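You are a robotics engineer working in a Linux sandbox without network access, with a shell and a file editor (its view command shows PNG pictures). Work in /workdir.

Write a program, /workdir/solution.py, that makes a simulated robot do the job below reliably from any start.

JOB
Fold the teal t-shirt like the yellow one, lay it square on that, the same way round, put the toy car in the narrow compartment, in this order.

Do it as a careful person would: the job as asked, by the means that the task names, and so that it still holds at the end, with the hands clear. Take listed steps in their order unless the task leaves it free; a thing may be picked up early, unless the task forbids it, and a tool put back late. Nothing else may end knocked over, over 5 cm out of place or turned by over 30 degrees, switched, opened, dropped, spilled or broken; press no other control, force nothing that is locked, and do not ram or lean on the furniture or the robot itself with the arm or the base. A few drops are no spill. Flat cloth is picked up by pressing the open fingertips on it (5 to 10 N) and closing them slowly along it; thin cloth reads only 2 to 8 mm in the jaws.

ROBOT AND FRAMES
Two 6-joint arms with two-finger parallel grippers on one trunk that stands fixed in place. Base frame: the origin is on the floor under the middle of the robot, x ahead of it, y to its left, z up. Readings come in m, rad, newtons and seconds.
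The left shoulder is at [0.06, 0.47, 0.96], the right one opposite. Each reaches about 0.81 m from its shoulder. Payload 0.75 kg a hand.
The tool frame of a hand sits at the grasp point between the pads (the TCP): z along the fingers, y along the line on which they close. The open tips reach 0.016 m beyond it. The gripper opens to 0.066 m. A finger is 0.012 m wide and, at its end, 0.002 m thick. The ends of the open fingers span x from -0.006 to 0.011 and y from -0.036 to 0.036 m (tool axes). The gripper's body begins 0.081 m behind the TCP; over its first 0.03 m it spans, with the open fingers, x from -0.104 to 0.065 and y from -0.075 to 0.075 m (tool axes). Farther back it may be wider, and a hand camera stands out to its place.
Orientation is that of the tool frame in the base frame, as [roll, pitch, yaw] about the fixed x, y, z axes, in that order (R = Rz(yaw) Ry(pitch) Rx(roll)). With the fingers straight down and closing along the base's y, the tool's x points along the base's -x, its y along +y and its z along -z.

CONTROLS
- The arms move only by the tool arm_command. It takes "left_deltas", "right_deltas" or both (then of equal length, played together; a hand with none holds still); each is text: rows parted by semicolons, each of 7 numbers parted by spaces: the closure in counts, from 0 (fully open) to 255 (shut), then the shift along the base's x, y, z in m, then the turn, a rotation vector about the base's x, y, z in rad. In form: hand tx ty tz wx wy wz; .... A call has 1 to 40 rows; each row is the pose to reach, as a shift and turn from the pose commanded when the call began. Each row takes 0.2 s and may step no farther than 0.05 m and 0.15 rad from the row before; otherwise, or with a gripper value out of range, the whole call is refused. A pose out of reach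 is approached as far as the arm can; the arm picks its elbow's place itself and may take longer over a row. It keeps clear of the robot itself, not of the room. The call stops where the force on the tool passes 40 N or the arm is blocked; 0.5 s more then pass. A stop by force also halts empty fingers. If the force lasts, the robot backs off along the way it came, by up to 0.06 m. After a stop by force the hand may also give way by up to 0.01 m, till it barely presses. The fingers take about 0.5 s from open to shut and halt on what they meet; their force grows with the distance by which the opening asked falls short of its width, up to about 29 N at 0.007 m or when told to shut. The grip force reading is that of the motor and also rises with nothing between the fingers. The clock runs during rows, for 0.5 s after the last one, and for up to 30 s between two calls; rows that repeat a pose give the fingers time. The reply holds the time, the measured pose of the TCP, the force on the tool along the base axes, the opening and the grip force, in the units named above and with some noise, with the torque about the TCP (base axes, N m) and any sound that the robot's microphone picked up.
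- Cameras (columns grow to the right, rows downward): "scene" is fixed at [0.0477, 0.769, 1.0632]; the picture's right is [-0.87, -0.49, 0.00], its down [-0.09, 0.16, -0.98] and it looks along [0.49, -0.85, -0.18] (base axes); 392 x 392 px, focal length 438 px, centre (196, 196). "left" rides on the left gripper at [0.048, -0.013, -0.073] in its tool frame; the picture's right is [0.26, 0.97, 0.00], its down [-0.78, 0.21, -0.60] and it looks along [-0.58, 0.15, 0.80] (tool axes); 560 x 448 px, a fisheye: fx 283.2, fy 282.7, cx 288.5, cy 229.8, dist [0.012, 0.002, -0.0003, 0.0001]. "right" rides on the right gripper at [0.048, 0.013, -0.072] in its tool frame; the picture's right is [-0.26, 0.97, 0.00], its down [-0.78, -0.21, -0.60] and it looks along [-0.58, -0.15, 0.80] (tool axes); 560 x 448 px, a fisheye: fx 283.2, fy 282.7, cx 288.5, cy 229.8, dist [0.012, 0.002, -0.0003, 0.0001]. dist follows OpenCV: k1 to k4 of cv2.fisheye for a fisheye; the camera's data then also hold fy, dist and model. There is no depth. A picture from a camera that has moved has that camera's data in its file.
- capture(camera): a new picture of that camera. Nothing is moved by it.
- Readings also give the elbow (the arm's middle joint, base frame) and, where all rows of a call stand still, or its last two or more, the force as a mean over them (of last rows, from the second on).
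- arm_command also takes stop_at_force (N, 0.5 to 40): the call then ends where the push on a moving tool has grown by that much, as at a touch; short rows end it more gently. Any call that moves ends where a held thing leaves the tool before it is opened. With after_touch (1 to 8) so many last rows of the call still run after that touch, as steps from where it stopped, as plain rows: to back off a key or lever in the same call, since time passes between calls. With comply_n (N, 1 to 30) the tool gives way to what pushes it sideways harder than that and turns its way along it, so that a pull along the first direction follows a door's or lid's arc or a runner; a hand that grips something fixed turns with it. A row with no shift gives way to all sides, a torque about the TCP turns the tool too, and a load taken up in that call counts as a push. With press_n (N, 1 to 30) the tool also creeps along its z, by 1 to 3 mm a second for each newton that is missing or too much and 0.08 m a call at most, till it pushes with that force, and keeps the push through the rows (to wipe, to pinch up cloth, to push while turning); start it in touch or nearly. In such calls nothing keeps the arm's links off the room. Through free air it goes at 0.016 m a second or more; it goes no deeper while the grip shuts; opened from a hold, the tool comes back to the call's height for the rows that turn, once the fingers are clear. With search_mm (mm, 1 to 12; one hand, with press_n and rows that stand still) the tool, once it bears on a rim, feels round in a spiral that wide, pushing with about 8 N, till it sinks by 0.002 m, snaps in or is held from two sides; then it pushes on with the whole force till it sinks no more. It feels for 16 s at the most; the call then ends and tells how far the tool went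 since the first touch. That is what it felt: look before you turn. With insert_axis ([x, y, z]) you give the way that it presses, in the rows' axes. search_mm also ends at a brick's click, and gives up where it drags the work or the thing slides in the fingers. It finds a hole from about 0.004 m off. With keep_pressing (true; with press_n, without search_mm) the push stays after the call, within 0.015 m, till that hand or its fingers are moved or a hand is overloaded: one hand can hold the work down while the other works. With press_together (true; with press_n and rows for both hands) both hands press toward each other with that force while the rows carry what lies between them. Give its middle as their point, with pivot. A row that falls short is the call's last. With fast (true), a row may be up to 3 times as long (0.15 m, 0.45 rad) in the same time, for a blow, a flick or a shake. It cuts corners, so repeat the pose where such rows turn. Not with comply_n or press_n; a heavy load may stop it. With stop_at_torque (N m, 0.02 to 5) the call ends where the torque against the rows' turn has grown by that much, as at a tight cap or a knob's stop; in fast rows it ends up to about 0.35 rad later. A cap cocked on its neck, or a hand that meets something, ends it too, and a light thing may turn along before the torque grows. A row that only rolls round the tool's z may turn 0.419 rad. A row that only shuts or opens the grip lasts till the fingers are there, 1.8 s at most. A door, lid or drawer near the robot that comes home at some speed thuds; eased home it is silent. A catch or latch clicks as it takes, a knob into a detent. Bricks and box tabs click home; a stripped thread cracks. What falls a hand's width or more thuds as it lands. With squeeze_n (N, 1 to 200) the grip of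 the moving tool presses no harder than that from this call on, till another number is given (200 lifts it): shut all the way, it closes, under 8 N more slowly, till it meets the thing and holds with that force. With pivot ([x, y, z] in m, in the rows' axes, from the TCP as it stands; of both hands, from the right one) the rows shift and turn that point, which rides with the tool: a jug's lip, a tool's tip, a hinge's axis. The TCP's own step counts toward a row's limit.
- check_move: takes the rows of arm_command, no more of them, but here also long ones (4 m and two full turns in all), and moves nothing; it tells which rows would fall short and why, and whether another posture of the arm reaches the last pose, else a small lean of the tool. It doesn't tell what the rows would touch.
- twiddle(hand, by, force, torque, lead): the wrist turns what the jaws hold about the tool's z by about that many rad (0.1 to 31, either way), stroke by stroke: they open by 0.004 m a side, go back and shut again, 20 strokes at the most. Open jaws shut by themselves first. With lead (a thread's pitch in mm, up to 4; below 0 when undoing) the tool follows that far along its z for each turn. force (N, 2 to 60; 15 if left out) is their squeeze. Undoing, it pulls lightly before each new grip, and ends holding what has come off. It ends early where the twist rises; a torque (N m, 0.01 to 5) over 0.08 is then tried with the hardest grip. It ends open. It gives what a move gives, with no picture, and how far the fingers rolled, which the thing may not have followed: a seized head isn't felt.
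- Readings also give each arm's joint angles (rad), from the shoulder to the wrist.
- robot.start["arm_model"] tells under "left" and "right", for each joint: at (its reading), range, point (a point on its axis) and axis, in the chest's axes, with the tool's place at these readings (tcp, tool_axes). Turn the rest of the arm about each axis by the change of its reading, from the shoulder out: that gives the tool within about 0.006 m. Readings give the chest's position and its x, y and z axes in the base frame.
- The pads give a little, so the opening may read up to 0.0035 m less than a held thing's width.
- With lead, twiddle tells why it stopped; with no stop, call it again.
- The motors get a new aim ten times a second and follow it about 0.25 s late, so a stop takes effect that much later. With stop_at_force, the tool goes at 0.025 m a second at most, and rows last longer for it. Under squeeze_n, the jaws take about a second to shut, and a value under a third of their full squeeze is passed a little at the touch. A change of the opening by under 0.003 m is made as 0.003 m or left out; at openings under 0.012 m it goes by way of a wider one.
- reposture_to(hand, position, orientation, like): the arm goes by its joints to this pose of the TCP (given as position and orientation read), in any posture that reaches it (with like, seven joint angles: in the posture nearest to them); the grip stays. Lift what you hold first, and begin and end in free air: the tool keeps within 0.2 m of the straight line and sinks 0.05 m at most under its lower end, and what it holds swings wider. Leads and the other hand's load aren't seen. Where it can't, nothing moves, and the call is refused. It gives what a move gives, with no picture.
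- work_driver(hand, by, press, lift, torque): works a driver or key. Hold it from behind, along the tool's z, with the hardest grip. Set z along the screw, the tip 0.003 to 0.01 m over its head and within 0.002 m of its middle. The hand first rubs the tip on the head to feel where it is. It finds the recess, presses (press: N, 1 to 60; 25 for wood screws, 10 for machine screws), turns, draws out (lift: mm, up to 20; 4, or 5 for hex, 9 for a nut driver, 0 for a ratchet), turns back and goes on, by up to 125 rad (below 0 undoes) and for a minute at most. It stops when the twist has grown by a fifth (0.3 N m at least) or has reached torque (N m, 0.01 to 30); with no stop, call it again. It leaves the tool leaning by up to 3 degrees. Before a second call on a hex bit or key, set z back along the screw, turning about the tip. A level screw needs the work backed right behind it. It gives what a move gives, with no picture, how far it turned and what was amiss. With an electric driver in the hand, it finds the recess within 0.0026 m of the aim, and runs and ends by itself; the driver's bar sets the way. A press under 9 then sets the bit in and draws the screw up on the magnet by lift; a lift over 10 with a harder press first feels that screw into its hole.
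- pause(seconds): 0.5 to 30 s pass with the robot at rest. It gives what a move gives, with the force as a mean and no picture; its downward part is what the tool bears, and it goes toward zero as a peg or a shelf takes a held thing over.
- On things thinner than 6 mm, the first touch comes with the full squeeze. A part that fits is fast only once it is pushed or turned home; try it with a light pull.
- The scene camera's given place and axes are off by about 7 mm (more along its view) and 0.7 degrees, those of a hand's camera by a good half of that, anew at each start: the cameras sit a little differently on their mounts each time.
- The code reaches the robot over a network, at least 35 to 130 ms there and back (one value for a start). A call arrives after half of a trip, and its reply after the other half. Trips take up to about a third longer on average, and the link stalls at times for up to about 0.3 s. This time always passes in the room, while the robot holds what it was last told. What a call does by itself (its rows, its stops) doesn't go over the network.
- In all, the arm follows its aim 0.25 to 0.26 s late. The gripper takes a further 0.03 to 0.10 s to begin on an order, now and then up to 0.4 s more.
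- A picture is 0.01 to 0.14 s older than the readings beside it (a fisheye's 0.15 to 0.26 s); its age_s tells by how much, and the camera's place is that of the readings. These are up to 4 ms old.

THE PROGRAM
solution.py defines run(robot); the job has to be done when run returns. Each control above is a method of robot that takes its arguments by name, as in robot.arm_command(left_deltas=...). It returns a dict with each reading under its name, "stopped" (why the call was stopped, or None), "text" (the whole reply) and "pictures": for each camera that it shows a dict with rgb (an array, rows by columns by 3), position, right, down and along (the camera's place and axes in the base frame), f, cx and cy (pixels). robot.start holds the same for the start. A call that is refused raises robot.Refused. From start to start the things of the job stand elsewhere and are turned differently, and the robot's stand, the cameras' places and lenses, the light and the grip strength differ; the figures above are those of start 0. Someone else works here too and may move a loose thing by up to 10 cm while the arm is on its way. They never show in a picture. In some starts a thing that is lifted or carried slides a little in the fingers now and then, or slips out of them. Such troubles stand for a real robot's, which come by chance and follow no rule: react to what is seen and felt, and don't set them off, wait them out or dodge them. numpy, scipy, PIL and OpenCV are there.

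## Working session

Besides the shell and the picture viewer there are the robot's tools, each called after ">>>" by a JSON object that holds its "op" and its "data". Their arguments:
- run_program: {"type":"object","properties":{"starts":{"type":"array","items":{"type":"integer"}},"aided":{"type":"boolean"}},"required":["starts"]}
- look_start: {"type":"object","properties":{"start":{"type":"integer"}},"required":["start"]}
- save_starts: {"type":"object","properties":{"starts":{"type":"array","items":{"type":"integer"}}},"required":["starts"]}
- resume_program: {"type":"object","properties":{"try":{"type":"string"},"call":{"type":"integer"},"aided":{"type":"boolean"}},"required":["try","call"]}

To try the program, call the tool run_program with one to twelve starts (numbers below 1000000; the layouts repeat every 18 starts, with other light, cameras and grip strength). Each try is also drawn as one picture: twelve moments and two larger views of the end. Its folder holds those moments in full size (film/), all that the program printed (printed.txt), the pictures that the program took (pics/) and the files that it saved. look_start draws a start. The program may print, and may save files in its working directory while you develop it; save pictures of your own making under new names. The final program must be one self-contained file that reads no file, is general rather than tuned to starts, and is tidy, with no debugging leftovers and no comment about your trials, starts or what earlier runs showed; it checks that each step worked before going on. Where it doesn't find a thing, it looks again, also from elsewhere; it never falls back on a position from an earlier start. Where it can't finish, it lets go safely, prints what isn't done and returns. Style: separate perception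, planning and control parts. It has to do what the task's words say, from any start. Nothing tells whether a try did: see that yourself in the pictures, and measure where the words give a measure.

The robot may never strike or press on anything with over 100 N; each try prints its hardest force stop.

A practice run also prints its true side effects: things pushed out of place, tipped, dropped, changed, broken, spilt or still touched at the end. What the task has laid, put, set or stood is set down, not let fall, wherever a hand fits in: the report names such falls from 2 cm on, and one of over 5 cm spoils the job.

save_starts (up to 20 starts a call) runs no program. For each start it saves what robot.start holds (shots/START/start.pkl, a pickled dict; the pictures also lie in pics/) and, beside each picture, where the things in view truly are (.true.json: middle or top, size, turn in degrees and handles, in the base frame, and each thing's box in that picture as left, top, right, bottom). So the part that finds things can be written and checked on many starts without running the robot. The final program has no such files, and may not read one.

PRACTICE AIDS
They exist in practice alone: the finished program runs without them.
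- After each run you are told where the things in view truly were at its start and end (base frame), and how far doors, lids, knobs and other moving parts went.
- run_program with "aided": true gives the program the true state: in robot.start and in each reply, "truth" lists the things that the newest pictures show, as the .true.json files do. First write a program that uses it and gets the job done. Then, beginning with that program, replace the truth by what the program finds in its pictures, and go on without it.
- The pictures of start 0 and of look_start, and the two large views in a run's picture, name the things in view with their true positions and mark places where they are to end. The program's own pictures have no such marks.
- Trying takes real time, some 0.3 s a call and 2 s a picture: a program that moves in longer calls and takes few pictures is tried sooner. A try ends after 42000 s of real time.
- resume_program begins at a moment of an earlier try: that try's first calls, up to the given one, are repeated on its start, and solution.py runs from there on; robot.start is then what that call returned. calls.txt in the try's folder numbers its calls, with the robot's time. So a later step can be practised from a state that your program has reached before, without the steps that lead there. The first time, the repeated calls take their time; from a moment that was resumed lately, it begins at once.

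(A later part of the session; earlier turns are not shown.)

```bash
cd /workdir; cat src/d_control.py; cat dev/tail.py; cat dev/b60.sh; cat dev/build.sh; cat dev/ed.py
```

```text
# =====================================================================================
# Control: moving
# =====================================================================================

ROW_SHIFT, ROW_TURN, ROWS_PER_CALL = 0.048, 0.145, 40
SHUT, EMPTY_WIDTH, TWO_LAYERS = 0.0, 0.0007, 0.0016


def rows_needed(a, b, shift=ROW_SHIFT, turn=ROW_TURN):
    travel = max(dist(a.tip, b.tip), dist(tcp(a), tcp(b)))
    return int(max(np.ceil(travel / shift), np.ceil(np.linalg.norm(rotvec(b.R @ a.R.T)) / turn), 1))


def tcp(pose):
    return pose.tip - TIP * pose.R[:, 2]


def row_text(origin, rows):
    lines = []
    for pose, opening in rows:
        closure = int(round(255 * np.clip(1 - opening / FULL_OPENING, 0, 1)))
        change = np.r_[tcp(pose) - tcp(origin), rotvec(pose.R @ origin.R.T)]
        lines.append(f"{closure} " + " ".join(f"{x:.5f}" for x in change))
    return "; ".join(lines)


def early_end(reply):
    """Why a call ended before its last row was done, or None."""
    return reply["stopped"] or next((line for line in reply["text"].splitlines() if "out of reach" in line), None)


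def listed(ways):
    return {h: [way] if isinstance(way, Pose) else list(way) for h, way in ways.items()}


class Body:
    """Moves the hands in true coordinates, and keeps the newest readings."""

    def __init__(self, robot):
        self.robot = robot
        chest = np.array(robot.start["chest position"])
        self.arms = {h: Arm(robot.start["arm_model"][h], chest) for h in HANDS}
        self.take(robot.start)
        self.opening = {h: FULL_OPENING for h in HANDS}
        self.holding = {h: False for h in HANDS}
        self.sent, self.aim, self.lag, self.adrift = {}, {}, {}, True
        for hand in HANDS:
            self.restart(hand)

    def take(self, reply):
        self.read, self.width = {}, {}
        for hand in HANDS:
            R = Rotation.from_euler("xyz", reply[hand + "_orientation"]).as_matrix()
            self.read[hand] = Pose(np.array(reply[hand + "_position"]) + TIP * R[:, 2], R)
            self.width[hand] = reply[hand + "_width"]

    def restart(self, hand):
        """Go on from the measured pose, which is roughly the robot's command after a stop."""
        self.sent[hand], self.aim[hand] = self.read[hand], self.pose(hand)
        self.lag[hand], self.adrift = np.zeros(6), True

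    def rest(self):
        """Send both hands to their resting poses, which makes the commanded poses known exactly."""
        for hand, pose in REST.items():
            self.take(self.robot.reposture_to(
                hand=hand, position=tcp(pose).tolist(), like=np.insert(self.arms[hand].inverse(pose), 2, 0).tolist(),
                orientation=Rotation.from_matrix(pose.R).as_euler("xyz").tolist()))
            self.restart(hand)
            self.sent[hand] = pose
        self.adrift = False

    def pose(self, hand):
        return self.arms[hand].true_pose(self.read[hand])

    def held(self):
        """Where the fingertips truly are, with the axes that they were sent to."""
        return {h: Pose(self.pose(h).tip, self.aim[h].R) for h in HANDS}

    def look(self, *hands, wait=0.5):
        """Pictures from these hands' cameras, once all has come to rest."""
        self.take(self.robot.pause(seconds=wait))
        self.check_holds()
        return [View(self.robot.capture(camera=h)["pictures"][h], self.arms[h], self.read[h]) for h in hands]

    def commands(self, hand, path):
        """The poses to command for a true path: joint errors, friction and limits are allowed for."""
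        arm, lag, poses = self.arms[hand], self.lag[hand], []
        before = arm.inverse(self.aim[hand])
        for pose in path:
            q = arm.inverse(pose)
            lifting = np.array([0.004, 0.0042 * abs(arm.gravity_torque(q)[1]), 0.014, 0.004, 0.005, 0.005])
            lowering = np.array([0.004, 0.0, 0.002, 0.004, 0.003, 0.005])
            lag = np.clip(lag + 4 * (q - before), -lifting, lowering)
            command = np.clip(q - arm.joint_error(q) + lag, *(arm.limits + [0.02, -0.02]).T)
            poses.append((arm.forward(command), lag))
            before = q
        return poses

    def play(self, paths, openings=None):
        """Run equally long true paths, one for each hand named, with one opening or one for each pose."""
        count = max(map(len, paths.values()), default=0)
        done, stops = 0, 0
        while done < count:
            commands = {h: self.commands(h, paths[h][done:]) for h in paths}
            rows, index, last = {h: [] for h in paths}, [], dict(self.sent)
            for i in range(count - done):
                parts = max(rows_needed(last[h], commands[h][i][0]) for h in paths)
                if index and len(index) + parts > ROWS_PER_CALL:
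                    break
                for h in paths:
                    opening = self.opening[h] if openings is None else np.broadcast_to(openings, count)[done + i]
                    rows[h] += [(between(last[h], commands[h][i][0], (k + 1) / parts), opening) for k in range(parts)]
                    last[h] = commands[h][i][0]
                index += [i] * parts
            reply = self.robot.arm_command(**{h + "_deltas": row_text(self.sent[h], rows[h]) for h in paths})
            self.take(reply)
            trouble = early_end(reply)
            row = re.search(r"row (\d+)", trouble or "")
            row = min(int(row[1]), len(index)) - 1 if row else -1
            for h in paths:
                self.sent[h], self.lag[h] = commands[h][index[row]]
                self.aim[h], self.opening[h] = paths[h][done + index[row]], rows[h][row][1]
                if reply["stopped"] or h in (trouble or ""):
                    self.restart(h)
            self.check_holds(trouble if "left the tool" in (trouble or "") else "")
            done, stops = done + index[row] + 1, stops + bool(trouble)
            if stops > 2:
                raise Failure("an arm is held up: " + trouble)

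    def check_holds(self, slip=""):
        lost = [h for h in HANDS if self.holding[h] and (self.width[h] < EMPTY_WIDTH or h + " hand" in slip)]
        for hand in lost:
            self.holding[hand] = False
        if lost:
            raise Failure(f"the {' and the '.join(lost)} hand lost its hold")

    def check_reach(self, hand, pose):
        if self.arms[hand].margin(pose) < -0.05:
            raise Failure(f"the {hand} arm does not reach {np.round(pose.tip, 2)}")

    def lines(self, starts, ways, step, turn):
        """Paths along straight lines through the poses, the hands going leg by leg together."""
        paths, at = {h: [] for h in ways}, dict(starts)
        for leg in zip(*ways.values()):
            ends = dict(zip(ways, leg))
            for h, end in ends.items():
                self.check_reach(h, end)
            count = max(rows_needed(at[h], ends[h], step, turn) for h in ways)
            for h in ways:
                paths[h] += [between(at[h], ends[h], (i + 1) / count) for i in range(count)]
            at.update(ends)
        return paths

    def move(self, step=0.028, turn=0.1, opening=None, **ways):
        """Move the hands named along straight lines through their poses."""
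        self.play(self.lines(self.aim, listed(ways), step, turn), opening)

    def travel(self, opening=None, step=0.025, **ways):
        """Move the hands named to their first poses by turning each joint evenly, then on along lines."""
        ways, spans, count = listed(ways), {}, 1
        for h, (end, *_) in ways.items():
            self.check_reach(h, end)
            spans[h] = self.arms[h].inverse(self.aim[h]), self.arms[h].inverse(end)
            coarse = [self.arms[h].forward(q) for q in np.linspace(*spans[h], 7)]
            count = max(count, *(rows_needed(a, b, 0.04 / 6, 0.125 / 6) for a, b in zip(coarse, coarse[1:])))
        onward = self.lines({h: way[0] for h, way in ways.items()}, {h: way[1:] for h, way in ways.items()}, step, 0.1)
        paths = {h: [self.arms[h].forward(q) for q in np.linspace(*spans[h], count + 1)[1:]] + onward[h] for h in ways}
        self.play(paths, opening)

    def set_opening(self, hands, opening, rows=1):
        """Open or shut the fingers where they are."""
        ramp = np.linspace(max((self.opening[h] for h in hands), default=0), opening, rows + 1)[1:]
        self.holding.update({h: False for h in hands})
        self.play({h: [raised(self.aim[h], 0.0002 * (i % 2 - 1)) for i in range(rows + 1)] for h in hands},
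                  [*ramp, opening])
        self.holding.update({h: opening == SHUT and self.width[h] > EMPTY_WIDTH for h in hands})


# =====================================================================================
# Control: taking hold and letting go
# =====================================================================================

class Hands(Body):
    """The ways in which the hands take hold of things."""

    def make_room_for(self, hand):
        """Park the other hand, unless it holds something."""
        other = HANDS[1 - HANDS.index(hand)]
        if not self.holding[other] and dist(self.aim[other].tip, PARKED[other].tip) > 0.01:
            self.travel(FULL_OPENING, **{other: PARKED[other]})

    def pressing(self, hand, pose, force):
        """The pose to aim at for the soft arm to press at `pose` with about this force."""
        return raised(pose, -force * self.arms[hand].radius(pose.tip) ** 2 / 310)

    def corrected(self, hand, pose):
        """The pose to aim at for the hand to get to `pose`, given how far it is off its aim now."""
        return Pose(pose.tip - self.pose(hand).tip + self.aim[hand].tip, pose.R)

    def pinch(self, hand, plan, opening=0.024, least=EMPTY_WIDTH):
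        """Pinch up flat cloth, if may be to the `least` thickness; plan(extra) is so much farther from its edge."""
        arm = self.arms[hand]
        for extra, wanted in ((0.0, least), (0.004, least), (0.009, EMPTY_WIDTH)):
            pose = plan(extra)
            self.travel(opening + 2 * extra, **{hand: [raised(pose, 0.075 if extra else 0.12), raised(pose, 0.025)]})
            creep = np.append(along(arm.bearing(pose.tip)) * 0.02 * max(arm.radius(pose.tip) - 0.4, 0), -0.002)
            self.move(0.009, **{hand: self.pressing(hand, self.corrected(hand, Pose(pose.tip - creep, pose.R)), 7)})
            self.set_opening([hand], SHUT, 5)
            if self.width[hand] > wanted:
                return
            self.release([hand], opening, 0.05)
        raise Failure("the cloth was not caught")

    def scoop(self, edges, opening, depth=0.022):
        """Slide the lower fingers under these edges and shut on all their layers."""
        table = {h: 0.0 for h in edges}

        def poses(*places):
            return {h: [scooping(self.arms[h], *edges[h], within, table[h] + height, width)
                        for within, height, width in places] for h in edges}

        self.travel(opening, **poses((-0.02, 0.14, opening), (-0.018, 0.03, opening)))
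        self.move(0.006, **poses((-0.014, -0.002, opening)))
        table = {h: self.pose(h).tip[2] - level[0].tip[2] for h, level in poses((0.0, 0.0, opening)).items()}
        if self.adrift or max(table.values()) > 0.015:
            raise Failure("a hand has come down on something")
        self.move(0.01, **poses((-0.014, 0.0, opening), (depth, 0.002, opening)))
        widths = [*np.linspace(opening, SHUT, 6)[1:], SHUT, SHUT]
        self.play(poses(*((depth, 0.003 + 0.0007 * i, w) for i, w in enumerate(widths[1:] + [SHUT]))), widths)
        self.holding.update({h: self.width[h] > EMPTY_WIDTH for h in edges})
        if not all(self.holding[h] for h in edges):
            raise Failure("the cloth's edge was not caught")

    def grip_body(self, hand, pose, width):
        """Shut on a thing's body, higher up if wider parts are in the way; gives by how much higher."""
        for higher in (0.0, 0.004, 0.008):
            self.move(0.02, opening=0.056, **{hand: raised(pose, 0.04)})
            self.move(0.015, **{hand: self.corrected(hand, raised(pose, higher))})
            self.set_opening([hand], SHUT, 3)
            if 0.75 * width < self.width[hand] < (1.4 if higher < 0.008 else 1.9) * width:
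                return higher
            self.set_opening([hand], 0.056)
        raise Failure("the thing was not caught by its body")

    def drag(self, hand, poses):
        """Draw cloth along under the open fingertips."""
        self.travel(FULL_OPENING, **{hand: [raised(poses[0], 0.12), raised(poses[0], 0.04)]})
        self.move(0.015, **{hand: self.pressing(hand, poses[0], 4)})
        self.move(0.02, 0.07, **{hand: [self.pressing(hand, pose, 4) for pose in poses[1:]]})
        self.move(**{hand: raised(poses[-1], 0.1)})

    def release(self, hands, opening=0.025, up=0.1):
        self.set_opening(hands, opening)
        poses = {h: raised(self.aim[h], up) for h in hands}
        self.move(**{h: pose if self.arms[h].margin(pose) > 0.05 else reaching(self.arms[h], pose.tip, yaw_of(pose))
                     for h, pose in poses.items()})

    def withdraw(self, opening):
        """Open both hands, the lower fingers staying where they are, and draw them out from under the cloth."""
        widths = [*np.linspace(max(self.width.values()), opening, 5)[1:], opening]
        self.holding.update({h: False for h in HANDS})
        self.play({h: [opened(self.aim[h], width - self.width[h]) for width in widths] for h in HANDS}, widths)
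        self.move(0.018, **{h: [backed(self.aim[h], 0.06), raised(backed(self.aim[h], 0.06), 0.08)] for h in HANDS})


# ===================================================================== DEV HARNESS (not part of the final program)
import os, glob, pickle, time, sys, traceback
np.set_printoptions(suppress=True, linewidth=200, precision=4)
_T0 = time.time(); _SHOTS = []; _SNAPS = []; _JOB = [None]
OPTS = dict(scene=False, stop=None, first=None)
def log(*a):
    with open('log.txt', 'a') as f: print(*a, file=f)
def note(*a): log('NOTE', *a)
_print = print
def print(*a, **k):
    _print(*a, **k)
    if not k: log('NOTE PRINT', *a)
def freeze(x):
    if isinstance(x, tuple) and hasattr(x, '_fields'): return ('NT', type(x).__name__, [freeze(v) for v in x])
    if isinstance(x, (Room, Plan)): return ('OB', type(x).__name__, freeze(vars(x)))
    if isinstance(x, dict): return {k: freeze(v) for k, v in x.items()}
    if isinstance(x, list): return [freeze(v) for v in x]
    return x
def thaw(x):
    if isinstance(x, tuple) and len(x) == 3 and isinstance(x[0], str) and x[0] == 'NT': return globals()[x[1]](*[thaw(v) for v in x[2]])
    if isinstance(x, tuple) and len(x) == 3 and isinstance(x[0], str) and x[0] == 'OB':
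        o = object.__new__(globals()[x[1]]); vars(o).update(thaw(x[2])); return o
    if isinstance(x, dict): return {k: thaw(v) for k, v in x.items()}
    if isinstance(x, list): return [thaw(v) for v in x]
    return x
class Proxy:
    def __init__(s, robot):
        s.r = robot; s.Refused = robot.Refused; s.start = dict(robot.start); s.n = 0; s.t = s.start['time_s']
        if 'arm_model' not in s.start:
            first = pickle.load(open('/workdir/shots/0/start.pkl', 'rb'))
            s.start['arm_model'] = first['arm_model']; s.start.setdefault('chest position', first['chest position'])
    def shot(s, camera, o):
        b = _JOB[0].hands
        _SHOTS.append(dict(side=camera, pic=o['pictures'][camera], truth=o.get('truth'), read={k: tuple(v) for k, v in b.read.items()}, w=dict(b.width),
                           errors=b.arms[camera].errors.copy() if camera in HANDS else None, t=s.t))
        T = [t for t in o.get('truth') or [] if t['name'].startswith('teal')]
        log(f'  shot {len(_SHOTS)-1} {camera}', *([T[0].get(k) for k in ('own_corners', 'neck', 'top_z')] if T else []))
    def scene(s):
        s.n += 1; s.shot('scene', s.r.capture(camera='scene'))
    def __getattr__(s, name):
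        def call(**k):
            o = getattr(s.r, name)(**k); s.n += 1; s.t = o.get('time_s', s.t); s.last = o
            if name == 'capture': s.shot(k['camera'], o)
            return o
        return call
def _flush(): pickle.dump(_SHOTS, open('log.pkl', 'wb'))
_play = Body.play
def _logged_play(b, paths, openings=None):
    try: _play(b, paths, openings)
    finally:
        o = getattr(b.robot, 'last', None)
        for h in paths if o and 'text' in o else ():
            P = b.pose(h)
            log(f"  #{b.robot.n} t={b.robot.t:.1f} ({time.time()-_T0:.0f}s) {sys._getframe(2).f_code.co_name.replace("_filmed_move","move")} {h} tip={P.tip.round(4)} e={((P.tip-b.aim[h].tip)*1000).round(1)} eR={np.degrees(rotvec(P.R@b.aim[h].R.T)).round(1)} w={b.width[h]} m={min(b.arms[h].margin(p) for p in paths[h]):.2f} F={o.get(h+'_wrist_force')}")
Body.play = _logged_play
_early = early_end
def early_end(reply):
    r = _early(reply)
    if r: note('STOP', reply['time_s'], r[:160])
    return r
def _noting(name, show):
    f = globals()[name]
    def g(*a, **k):
        r = f(*a, **k)
        try: note(name, show(r, *a))
        except Exception as e: note(name, 'show failed', e)
        return r
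    globals()[name] = g
def _blk(b): return b and f'c={b.centre.round(3)} yaw={np.degrees(b.yaw):.0f} size={np.round(b.size,3)}'
_noting('find_shirt', lambda r, v, *a: r and f'n={len(v)} shot={len(_SHOTS)-1} {_blk(r.block(0.0))} star={r.star} whole={r.whole}')
_noting('fit_pattern', lambda r, *a: f'{r.origin.round(3)} {np.degrees(r.angle):.0f} fit={r.fit:.2f}')
_noting('folded_edge', lambda r, *a: (r * 1000).round().astype(int))
_noting('hanging_ends', lambda r, v, h: (np.round(r, 3).tolist(), h.round(3)))
_noting('corner_to_lift', lambda r, *a: r and (r.place.round(3), round(np.degrees(r.sharpness))))
for _n in ('find_pile', 'find_box', 'find_car', 'find_compartment', 'box_for_laying', 'parking_place', 'handover_place'): _noting(_n, lambda r, *a: _blk(r))
_noting('packet_fault', lambda r, s, p, *a: f'{r} size={p.size.round(3)} star={p.local(s.star).round(3)} out={sticking_out(s,p):.3f} creases={creased_area(s,p)*1e6:.0f}')
_noting('calibrate', lambda r, *a: np.round(r, 4)); 
_set_opening = Body.set_opening
def _logged_set(b, hands, opening, rows=1):
    _set_opening(b, hands, opening, rows)
    if opening == SHUT: note('SHUT', {h: (b.width[h], b.pose(h).tip.round(3).tolist()) for h in hands})
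Body.set_opening = _logged_set
_scoop = Hands.scoop
def _logged_scoop(b, *a, **k):
    try: return _scoop(b, *a, **k)
    finally: note('SCOOP', {h: (b.width[h], b.pose(h).tip.round(3).tolist()) for h in HANDS})
Hands.scoop = _logged_scoop
class Halt(Exception): pass
def _staged(name):
    f = getattr(Job, name)
    def g(job):
        b = job.hands; _flush()
        state = dict(step=name, t=b.robot.t, job=freeze({k: v for k, v in vars(job).items() if k not in ('robot', 'hands', 'arms')}),
                     hands=freeze({k: v for k, v in vars(b).items() if k not in ('robot', 'arms')}), errors={h: b.arms[h].errors for h in HANDS},
                     model=b.robot.start['arm_model'], chest=b.robot.start['chest position'])
        _SNAPS.append(state); pickle.dump(_SNAPS, open('snaps.pkl', 'wb'))
        note(f'STEP {name} after call {b.robot.n} t={b.robot.t:.1f} real={time.time()-_T0:.0f}')
        if OPTS['stop'] and OPTS['stop'](name, [s['step'] for s in _SNAPS]): raise Halt()
        return f(job)
    g.__name__ = name; setattr(Job, name, g)
STEPS = [n for n in ('survey', 'spread', 'fetch', 'fold_side', 'fold_across', 'lay_on_pile', 'check_pile', 'stow_car', 'tidy_up') if hasattr(Job, n)]
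def run(robot):
    global _T0; _T0 = time.time()
    for n in STEPS: _staged(n)
    note('CLOCK', time.strftime('%H:%M:%S'), os.cpu_count())
    robot = Proxy(robot); s = os.getcwd().split('start')[-1]; snap = None
    if robot.t > 0:
        for f in sorted(glob.glob(f'/workdir/runs/*_start{s}/snaps.pkl'))[::-1]:
            for x in pickle.load(open(f, 'rb')):
                if snap is None and abs(x['t'] - robot.t) < 0.6 and all(dist(x['hands']['read'][h][2][0], robot.start[h + '_position']) < 0.02 for h in HANDS):
                    snap = x; note('resumed from', f, x['step'], x['t']); robot.start['arm_model'] = x['model']; robot.start['chest position'] = x['chest']
    job = _JOB[0] = Job(robot); step = 'survey'
    if snap:
        vars(job).update(thaw(snap['job'])); vars(job.hands).update(thaw(snap['hands'])); step = snap['step']
        for h in HANDS: job.arms[h].errors = snap['errors'][h]
    try:
        if OPTS.get('mid'): return OPTS['mid'](_restore(job, s))
        step = OPTS['first'] or step
        if step != 'tidy_up': job.work(getattr(job, step))
        job.work(job.tidy_up, 4)
        print('undone', job.undone)
    except Halt: print('halted')
    except Exception: print(traceback.format_exc()[-1500:])
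    finally: _flush()
_move = Body.move
def _filmed_move(b, step=0.028, turn=0.1, opening=None, **ways):
    caller = sys._getframe(1).f_code.co_name
    cuts = OPTS['scene'] and len(ways) == 2 and OPTS['scene'].get(caller)
    if not cuts: return _move(b, step, turn, opening, **ways)
    for lo, hi in zip([0] + cuts, cuts + [99]):
        _move(b, step, turn, opening, **{h: w[lo:hi] for h, w in ways.items()}); b.robot.scene()
Body.move = _filmed_move

def _restore(job, s):
    """Rebuild the state in the middle of a step from an earlier log."""
    b = job.hands; t = b.robot.t
    for f in sorted(glob.glob(f'/workdir/runs/*_start{s}/log.txt'))[::-1]:
        L = [m for m in (re.match(r'\s+#(\d+) t=(\S+) \S+ \S+ (left|right) tip=\[(.*?)\] e=\[(.*?)\] eR=\[(.*?)\] w=(\S+)', l) for l in open(f)) if m]
        if not any(abs(float(m[2]) - t) < 0.3 for m in L) or not os.path.exists(f.replace('log.txt', 'snaps.pkl')): continue
        snaps = pickle.load(open(f.replace('log.txt', 'snaps.pkl'), 'rb')); snap = [x for x in snaps if x['t'] <= t][-1:]
        if not snap: continue
        snap = snap[0]; later = [x for x in snaps if x['t'] > t][:1] or [snap]
        b.arms.update({h: Arm(snap['model'][h], np.array(snap['chest'])) for h in HANDS})
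        vars(job).update(thaw(later[0]['job']))
        for h in HANDS: b.arms[h].errors = snap['errors'][h]
        last = {h: [m for m in L if m[3] == h and float(m[2]) < t + 0.3][-1] for h in HANDS}
        if any(dist(np.array(last[h][4].split(), float), b.pose(h).tip) > 0.004 for h in HANDS): continue
        for h, m in last.items():
            P = b.pose(h); e, eR = (np.array(m[k].split(), float) for k in (5, 6))
            b.aim[h] = Pose(P.tip - e / 1000, Rotation.from_rotvec(-rad(eR)).as_matrix() @ P.R)
            b.lag[h] = np.zeros(6); b.sent[h] = b.commands(h, [b.aim[h]])[0][0]
            b.holding[h] = float(m[7]) < 0.015; b.opening[h] = SHUT if b.holding[h] else float(m[7])
        b.adrift = False; note('restored from', f, t); return job
    raise RuntimeError('no log')
def _variant():
    q = open('/workdir/dev/queue.txt').read().split(); open('/workdir/dev/queue.txt', 'w').write(' '.join(q[1:])); note('VARIANT', q[0]); return q[0]

_noting('free_approach', lambda r, *a: round(np.degrees(r)))
_noting('open_sleeves', lambda r, *a: [c.place.round(3) for c in r])
_DROP = dict(armed=None, done=False)
def practise_drop(plan, hands, leg):
    """Open a hand part-way through a planned move, once, to get a crumpled shirt to practise on."""
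    f = globals()[plan]
    def g(*a, **k):
        if not _DROP['done']: _DROP['armed'] = (hands, leg)
        return f(*a, **k)
    globals()[plan] = g
    inner = Body.move
    def _filmed_move(b, step=0.028, turn=0.1, opening=None, **ways):
        if not _DROP['armed']: return inner(b, step, turn, opening, **ways)
        _DROP.update(armed=None, done=True)
        inner(b, step, turn, opening, **{h: w[:leg] for h, w in ways.items()})
        b.set_opening(hands, 0.03); note('DROP', plan, hands, leg)
        b.move(**{h: backed(b.aim[h], 0.03 * (b.arms[h].margin(backed(b.aim[h], 0.03)) > 0.05)) for h in hands})
        raise Failure('a hand was opened for practice')
    Body.move = _filmed_move
def halt_at_side_fold():
    f = globals()['sleeve_pinch']
    def g(*a, **k):
        if _DROP['done']: raise Halt()
        return f(*a, **k)
    globals()['sleeve_pinch'] = g
START = int(os.getcwd().split('start')[-1]) if 'start' in os.getcwd() else -1
./build.sh dev "
F={99:('hoisting',['left'],2),100:('diagonal_lay',['left'],1),101:('diagonal_lay',['right'],1),102:('curtain_lay',['left'],2),103:('curtain_lay',['right'],2),104:('side_fold',['left'],2),105:('curtain_lay',['right'],4),106:('collar_flip',['left'],2),107:('curtain_lay',['left'],4),108:('carrying',['right'],4),109:('curtain_lay',['left'],1),110:('diagonal_lay',['left'],3)}[START]
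practise_drop(*F)
if F[0] in ('hoisting','diagonal_lay','curtain_lay'): halt_at_side_fold()
OPTS['stop']=lambda name,hist: time.time()-_T0>(5400 if name=='spread' else 6400)
"
#!/bin/bash
# build.sh            -> the clean program;  build.sh dev ['python lines'] -> with the harness
cd /workdir
python3 - "$@" <<'PY'
import glob,sys
s="\n\n".join(open(f).read() for f in sorted(glob.glob('/workdir/src/*.py')))
open('/workdir/dev/sol.py','w').write(s)
if len(sys.argv)>1: s+=open('/workdir/dev/tail.py').read()+"\n"+"\n".join(sys.argv[2:])+"\n"
compile(s,'solution','exec')
if len(sys.argv)<2 or sys.argv[1]!='none': open('/workdir/solution.py','w').write(s)
PY
def sub(f,a,b,n=1):
    s=open(f).read(); assert s.count(a)>=1,(f,a); open(f,'w').write(s.replace(a,b) if n==0 else s.replace(a,b,n))
def between(f,a,b,new):
    s=open(f).read(); i=s.index(a); j=s.index(b,i) if b else len(s); open(f,'w').write(s[:i]+new+s[j:])
A,B1,B2,B3,C,D,E=('/workdir/src/'+n+'.py' for n in ('a_geometry','b1_calibration','b2_things','b3_shirt','c_planning','d_control','e_task')); T='/workdir/dev/tail.py'
```

```bash
cd /workdir; cat src/a_geometry.py src/b1_calibration.py
```

```text
"""Fold the teal t-shirt, lay it on the yellow one and put the toy car in the narrow compartment."""
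import itertools
import re
from collections import namedtuple

import cv2
import numpy as np
from scipy import ndimage
from scipy.optimize import least_squares, minimize
from scipy.spatial import cKDTree
from scipy.spatial.transform import Rotation

# =====================================================================================
# Geometry
# =====================================================================================

HANDS = ("left", "right")
TABLE_Z = 0.74
TIP = 0.016                     # the fingertips lie this far beyond the TCP
FULL_OPENING = 0.066
UP = np.array([0.0, 0.0, 1.0])
FINGERS_DOWN = np.diag([-1.0, 1.0, -1.0])
rad = np.radians

Pose = namedtuple("Pose", "tip R")      # the point between the fingertips and the tool's axes


class Failure(Exception):
    """A step that could not be done."""


def unit(v):
    v = np.asarray(v, float)
    return v / max(np.linalg.norm(v), 1e-12)


def rot(w):
    return cv2.Rodrigues(np.asarray(w, float).reshape(3, 1))[0]


def rotvec(R):
    return Rotation.from_matrix(R).as_rotvec()


def nearest_rotation(M):
    u, _, v = np.linalg.svd(M)
    return u @ v


def wrap(angle):
    return (angle + np.pi) % (2 * np.pi) - np.pi


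def heading(v):
    return float(np.arctan2(v[1], v[0]))


def along(angle):
    return np.array([np.cos(angle), np.sin(angle)])


def perp(v):
    return np.array([-v[1], v[0]])


def dist(a, b):
    return float(np.linalg.norm(np.asarray(a, float) - b))


def above(xy, height):
    return np.array([xy[0], xy[1], TABLE_Z + height])


def tool_axes(yaw, lean=0.0, toward=None):
    """Fingers down with the camera facing `yaw`, the tips then swung by `lean` to `toward`."""
    toward = yaw if toward is None else toward
    return rot(lean * np.array([np.sin(toward), -np.cos(toward), 0.0])) @ rot(UP * yaw) @ FINGERS_DOWN


def between(a, b, t):
    return Pose(a.tip + t * (b.tip - a.tip), rot(t * rotvec(b.R @ a.R.T)) @ a.R)


class Arm:
    """Kinematics of one arm, and the errors between its readings and its true pose."""

    LINK_MASSES = (0.8, 0.8, 0.9)

    def __init__(self, model, chest):
        real = [0, 1, 3, 4, 5, 6]
        self.q0 = np.array(model["at"])[real]
        self.limits = np.array(model["range"])[real]
        self.points = np.array(model["point"])[real] + chest
        self.axes = np.array([unit(a) for a in np.array(model["axis"])[real]])
        self.p0 = np.array(model["tcp"]) + chest
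        self.R0 = nearest_rotation(np.array(model["tool_axes"]).T)
        self.shoulder = self.points[1]
        upper = self.points[2] - self.points[1]
        self.lengths = (np.linalg.norm(upper), dist(self.points[4], self.points[2]),
                        dist(self.p0, self.points[4]))
        self.sign = np.sign(self.axes[0, 2])
        self.bend = np.arctan2(upper[:2] @ along(self.sign * self.q0[0]), upper[2]) - self.q0[1]
        self.limits[2, 0] = self.bend + 0.1
        self.errors = np.zeros(18)      # joint offsets, joint sags, camera turn, camera shift

    def frames(self, q):
        """Points on the joints' axes, these axes, and the TCP's place and axes."""
        R, t, points, axes = np.eye(3), np.zeros(3), [], []
        for point, axis, angle in zip(self.points, self.axes, q - self.q0):
            points.append(R @ point + t)
            axes.append(R @ axis)
            turn = rot(axis * angle)
            t, R = R @ (point - turn @ point) + t, R @ turn
        return np.array(points), np.array(axes), R @ self.p0 + t, R @ self.R0

    def forward(self, q):
        p, R = self.frames(q)[2:]
        return Pose(p + TIP * R[:, 2], R)

    def inverse(self, pose):
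        """The joint angles for a pose; those of the stretched arm if it lies too far."""
        l1, l2, l3 = self.lengths
        z = pose.R[:, 2]
        wrist = pose.tip - (l3 + TIP) * z - self.shoulder
        swing, reach = heading(wrist), np.clip(np.linalg.norm(wrist), abs(l1 - l2) + 1e-6, l1 + l2 - 1e-6)
        upper = (np.arctan2(np.hypot(*wrist[:2]), wrist[2])
                 - np.arccos((l1 ** 2 + reach ** 2 - l2 ** 2) / (2 * l1 * reach)))
        lower = upper + np.pi - np.arccos((l1 ** 2 + l2 ** 2 - reach ** 2) / (2 * l1 * l2))
        side = np.append(perp(along(swing)), 0.0)
        forearm = np.append(along(swing) * np.sin(lower), np.cos(lower))
        hinge = unit(np.cross(forearm, z))
        return np.array([
            self.sign * swing, upper - self.bend, lower - upper + self.bend,
            self.sign * np.arctan2(np.cross(side, hinge) @ forearm, side @ hinge),
            np.arccos(np.clip(forearm @ z, -1, 1)),
            self.sign * np.arctan2(np.cross(hinge, pose.R[:, 1]) @ z, hinge @ pose.R[:, 1])])

    def margin(self, pose):
        """The angle by which the nearest joint stays off its limit; below zero if out of reach."""
        q = self.inverse(pose)
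        return float(min((q - self.limits[:, 0]).min(), (self.limits[:, 1] - q).min(), q[4] - 0.1))

    def gravity_torque(self, q):
        points, axes, _, R = self.frames(q)
        centres = [(points[1] + points[2]) / 2, (points[2] + points[4]) / 2, points[4] + 0.09 * R[:, 2]]
        torque = np.zeros(6)
        for centre, mass, last in zip(centres, self.LINK_MASSES, (1, 2, 5)):
            moments = np.cross(centre - points[:last + 1], -9.81 * mass * UP)
            torque[:last + 1] += (moments * axes[:last + 1]).sum(1)
        return torque

    def joint_error(self, q):
        return self.errors[:6] + self.errors[6:12] * self.gravity_torque(q)

    def true_pose(self, read):
        q = self.inverse(read)
        return self.forward(q + self.joint_error(q))

    def bearing(self, point):
        return heading(np.asarray(point)[:2] - self.shoulder[:2])

    def radius(self, point):
        return np.linalg.norm(np.asarray(point)[..., :2] - self.shoulder[:2], axis=-1)


class Camera:
    """A picture with the place and the lens of its camera."""

    def __init__(self, picture):
        self.rgb = picture["rgb"]
        self.p = np.array(picture["position"], float)
        self.R = nearest_rotation(np.array([picture["right"], picture["down"], picture["along"]]).T)
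        self.focal = np.array([picture["f"], picture.get("fy", picture["f"])])
        self.centre = np.array([picture["cx"], picture["cy"]])
        self.k = np.array(picture["dist"]) if "dist" in picture else None

    def stretch(self, angle):
        a2 = angle * angle
        return 1 + a2 * (self.k[0] + a2 * (self.k[1] + a2 * (self.k[2] + a2 * self.k[3])))

    def project(self, points):
        local = (np.asarray(points, float) - self.p) @ self.R
        if self.k is None:
            return local[..., :2] / np.maximum(local[..., 2:], 1e-6) * self.focal + self.centre
        off_axis = np.hypot(local[..., 0], local[..., 1])
        angle = np.arctan2(off_axis, local[..., 2])
        scale = angle * self.stretch(angle) / np.maximum(off_axis, 1e-9)
        return local[..., :2] * scale[..., None] * self.focal + self.centre

    def own_rays(self, pixels):
        m = (np.asarray(pixels, float) - self.centre) / self.focal
        bent = np.maximum(np.linalg.norm(m, axis=-1), 1e-9)
        angle = np.arctan(bent)
        if self.k is not None:
            for _ in range(6):
                angle = bent / self.stretch(angle)
        return np.concatenate([m * (np.sin(angle) / bent)[..., None], np.cos(angle)[..., None]], -1)

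    def rays(self, pixels):
        return self.own_rays(pixels) @ self.R.T

    def on_plane(self, pixels, z):
        d = self.rays(pixels)
        return self.p + d * ((z - self.p[2]) / d[..., 2])[..., None]
# =====================================================================================
# Perception: pictures and calibration
# =====================================================================================

Table = namedtuple("Table", "near far left")


class View(Camera):
    """A picture of a hand's camera, placed where the arm's errors say that it truly was."""

    def __init__(self, picture, arm, read):
        super().__init__(picture)
        self.arm, self.read_p, self.read_R = arm, self.p, self.R
        q = arm.inverse(read)
        self.joints, self.load = arm.frames(q)[:2], arm.gravity_torque(q)
        self.place()
        smooth = cv2.GaussianBlur(self.rgb.astype(np.float32), (0, 0), 0.8) + 4
        bright = smooth.mean(2) > 0.6 * np.percentile(smooth.mean(2), 85)
        tint = np.log(smooth / smooth.mean(2, keepdims=True))
        plain = bright & (np.linalg.norm(tint - np.median(tint[bright], 0), axis=2) < 0.12)
        self.colour = smooth / np.median(smooth[plain if plain.any() else bright], 0)
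        light = self.colour.max(2)
        black = cv2.morphologyEx((light < 0.3).astype(np.uint8), cv2.MORPH_OPEN, disc(2))
        dim = cv2.morphologyEx(((light < 0.52) & (self.colour.min(2) > 0.75 * light)).astype(np.uint8),
                               cv2.MORPH_OPEN, disc(1))
        self.hidden = cv2.dilate(ndimage.binary_propagation(black, mask=black | dim).astype(np.uint8), disc(4)) > 0

    def place(self):
        errors, R, t = self.arm.errors, np.eye(3), np.zeros(3)
        for point, axis, angle in zip(*self.joints, errors[:6] + errors[6:12] * self.load):
            turn = rot(axis * angle)
            t, R = R @ (point - turn @ point) + t, R @ turn
        self.p = R @ (self.read_p + self.read_R @ errors[15:]) + t
        self.R = R @ self.read_R @ rot(errors[12:15])


def disc(radius):
    return cv2.getStructuringElement(cv2.MORPH_ELLIPSE, (2 * radius + 1,) * 2)


def spread(items, count):
    """At most `count` of the items, taken evenly."""
    return items[np.linspace(0, len(items) - 1, min(len(items), count)).astype(int)]


def sample(image, pixels):
    """The image's values at these (column, row) places; zero outside of it."""
    pixels = np.asarray(pixels, np.float32) - 0.5
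    flat = pixels.ndim == 2
    values = cv2.remap(image.astype(np.float32), pixels[None] if flat else pixels, None, cv2.INTER_LINEAR)
    return values[0] if flat else values


def edge_points(view):
    """The picture's edges to a fraction of a pixel, strongest first, and the way across each."""
    shade = np.log(cv2.GaussianBlur(view.colour, (0, 0), 0.9) + 0.05)
    dx, dy = (cv2.Sobel(shade, cv2.CV_32F, *order) / 8 for order in ((1, 0), (0, 1)))
    channel = np.argmax(dx * dx + dy * dy, 2)[..., None]
    dx, dy = (np.take_along_axis(g, channel, 2)[..., 0] for g in (dx, dy))
    strength = np.hypot(dx, dy)
    edges = cv2.Canny((dx * 1e4).astype(np.int16), (dy * 1e4).astype(np.int16), 70, 130, L2gradient=True)
    edges[view.hidden] = edges[:4] = edges[-4:] = edges[:, :4] = edges[:, -4:] = 0
    rows, columns = np.nonzero(edges)
    peak = strength[rows, columns]
    across = np.c_[dx[rows, columns], dy[rows, columns]] / peak[:, None]
    pixels = np.c_[columns, rows] + 0.5
    before, after = sample(strength, pixels - across), sample(strength, pixels + across)
    pixels += across * np.clip((before - after) / (2 * (before - 2 * peak + after) - 1e-9), -0.7, 0.7)[:, None]
    order = np.argsort(-peak)
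    return pixels[order], across[order]


def straight_edges(view):
    """Eight rays along each long straight edge of the room, in the camera's axes."""
    pixels, across = edge_points(view)
    tint = sample(view.colour, pixels)
    plain = np.abs(np.log(tint[:, 0] / tint[:, 1])) < 0.13
    pixels, across = pixels[plain], across[plain]
    rays = view.own_rays(pixels)
    normals = np.cross(rays, view.own_rays(pixels + across[:, ::-1] * [-1, 1]))
    normals /= np.linalg.norm(normals, axis=1, keepdims=True)
    free, lines = np.ones(len(rays), bool), []
    for seed in range(len(rays)):
        if not free[seed]:
            continue
        members = np.nonzero(free & (normals @ normals[seed] > 0.985) & (rays @ rays[seed] > np.cos(0.08))
                             & (np.abs(rays @ normals[seed]) < 0.007))[0]
        for _ in range(6):
            if len(members) < 12:
                break
            plane = np.linalg.svd(rays[members], full_matrices=False)[2][2]
            plane *= np.sign(plane @ normals[seed])
            members = np.nonzero(free & (normals @ plane > 0.97) & (np.abs(rays @ plane) < 0.003))[0]
            run = rays[members] @ np.cross(plane, rays[seed])
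            members, run = members[np.argsort(run)], np.sort(run)
            piece = np.cumsum(np.diff(run, prepend=run[:1]) > 0.04)
            members = members[piece == piece[np.argmin(np.abs(run))]] if len(members) else members
        free[members] = free[seed] = False
        if len(members) >= 45:
            lines.append(np.array([unit(rays[part].mean(0)) for part in np.array_split(members, 8)]))
    return lines


def shared_features(views):
    """For each pair of views, the rays to the features that both show."""
    sift, found = cv2.SIFT_create(contrastThreshold=0.006, edgeThreshold=7), []
    for view in views:
        clear = cv2.erode((~view.hidden).astype(np.uint8), disc(3))
        points, codes = sift.detectAndCompute(cv2.cvtColor(view.rgb, cv2.COLOR_RGB2GRAY), clear)
        if len(points) > 5:
            rays = view.own_rays(np.array([p.pt for p in points]) + 0.25)
            found.append((view, rays, np.sqrt(codes / codes.sum(1, keepdims=True))))
    pairs = []
    for (a, rays_a, codes_a), (b, rays_b, codes_b) in itertools.combinations(found, 2):
        likeness = codes_a @ codes_b.T
        best, unlike = likeness.argmax(1), np.sqrt(np.maximum(1 - np.sort(likeness, 1)[:, -2:], 0))
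        good = (unlike[:, 1] < 0.78 * unlike[:, 0]) & (likeness.argmax(0)[best] == np.arange(len(best)))
        good &= np.abs(ray_gaps(a, rays_a, b, rays_b[best])) < 0.1
        if good.sum() >= 6 and dist(a.p, b.p) > 0.04:
            kept = spread(np.nonzero(good)[0], 12)
            pairs.append((a, rays_a[kept], b, rays_b[best[kept]]))
    return pairs


def ray_gaps(a, rays_a, b, rays_b):
    """The angles by which rays of two views miss each other."""
    base, rays_a, rays_b = unit(b.p - a.p), rays_a @ a.R.T, rays_b @ b.R.T
    side_a, side_b = np.cross(base, rays_a), np.cross(base, rays_b)
    return (side_a * rays_b).sum(1) / np.sqrt((side_a ** 2 + side_b ** 2).sum(1) + 1e-9)


def line_misfit(view, rays, axis, point=None):
    """The angles between an edge's rays and a line along that axis (through that point)."""
    rays = rays @ view.R.T
    return rays @ unit(np.cross(rays.mean(0) if point is None else point - view.p, np.eye(3)[axis]))


def table_edge(lines, axis, low, high, tolerance):
    """The place across `axis` where most edges agree at the table's height, and these edges."""
    seen = []
    for view, rays in lines:
        ways = rays @ view.R.T
        if ways[:, 2].max() < -0.2:
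            places = view.p + ways * ((TABLE_Z - view.p[2]) / ways[:, 2])[:, None]
            place, length = places[:, 1 - axis].mean(), np.ptp(places[:, axis])
            if low < place < high and length > 0.08 and np.ptp(places[:, 1 - axis]) < 6 * tolerance * length:
                seen.append((place, dist(ways[0], ways[-1]), view, rays))
    if not seen:
        return 0.0, []
    places, weights = np.array([s[:2] for s in seen]).T
    middle = places[np.argmax(np.exp(-((places[:, None] - places) / tolerance) ** 2) @ weights)]
    return middle, [s[2:] for s in seen if abs(s[0] - middle) < 1.5 * tolerance]


ERROR_SPREAD = np.r_[0.02, 0.02, 0.02, 0.05, 0.05, 0.08, 1e-4, 0.003, 0.003, 0.02, 0.02, 1e-4,
                     [0.007] * 3, [0.004] * 3]
EDGE_RANGES = ((1, 0.1, 0.5), (1, 0.82, 1.2), (0, 0.25, 0.75))     # the table's near, far and left edges


def softened(errors):
    """Residuals whose squares grow only slowly beyond one, so that outliers count for little."""
    return np.sign(errors) * np.sqrt(np.log1p(errors ** 2))


def calibrate(views, arms):
    """Find the arms' errors from the room's square edges and from features; gives the table."""
    lines = [(view, rays) for view in views for rays in straight_edges(view)]
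    pairs = shared_features(views)
    usual = [Pose(above((0.44, arm.shoulder[1] / 2), 0.1), FINGERS_DOWN) for arm in arms]

    def apply(x):
        for arm, errors in zip(arms, x[:36].reshape(2, 18)):
            arm.errors = errors * ERROR_SPREAD
        for view in views:
            view.place()

    def residuals(x, scale, square, edges):
        apply(x)
        angles = [ray_gaps(*pair) for pair in pairs] + [line_misfit(*line) for line in square]
        for (axis, _, _), (_, members), place in zip(EDGE_RANGES, edges, x[36:] / 100):
            angles += 3 * [line_misfit(*line, axis, above((place, place), 0)) for line in members]
        tips = [(arm.true_pose(pose).tip - pose.tip) / 0.0015 for arm, pose in zip(arms, usual)]
        return np.concatenate([0.3 * softened(np.concatenate(angles + [[]]) / scale), *tips, x[:36]])

    x = np.zeros(39)
    for scale, tolerance in ((0.02, 0.0), (0.006, 0.02), (0.003, 0.012), (0.0015, 0.006)):
        edges = [table_edge(lines, *limits, tolerance) for limits in EDGE_RANGES]
        x[36:] = [100 * place for place, _ in edges]
        square = [(view, rays, axis) for view, rays in lines for axis in range(3)
                  if np.abs(line_misfit(view, rays, axis)).max() < 4 * scale * dist(rays[0], rays[-1])]
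        x = least_squares(residuals, x, args=(scale, square, edges), max_nfev=6).x
        apply(x)
    if not all(members for _, members in edges):
        raise Failure("the table's edges are not seen")
    return Table(*x[36:] / 100)
```

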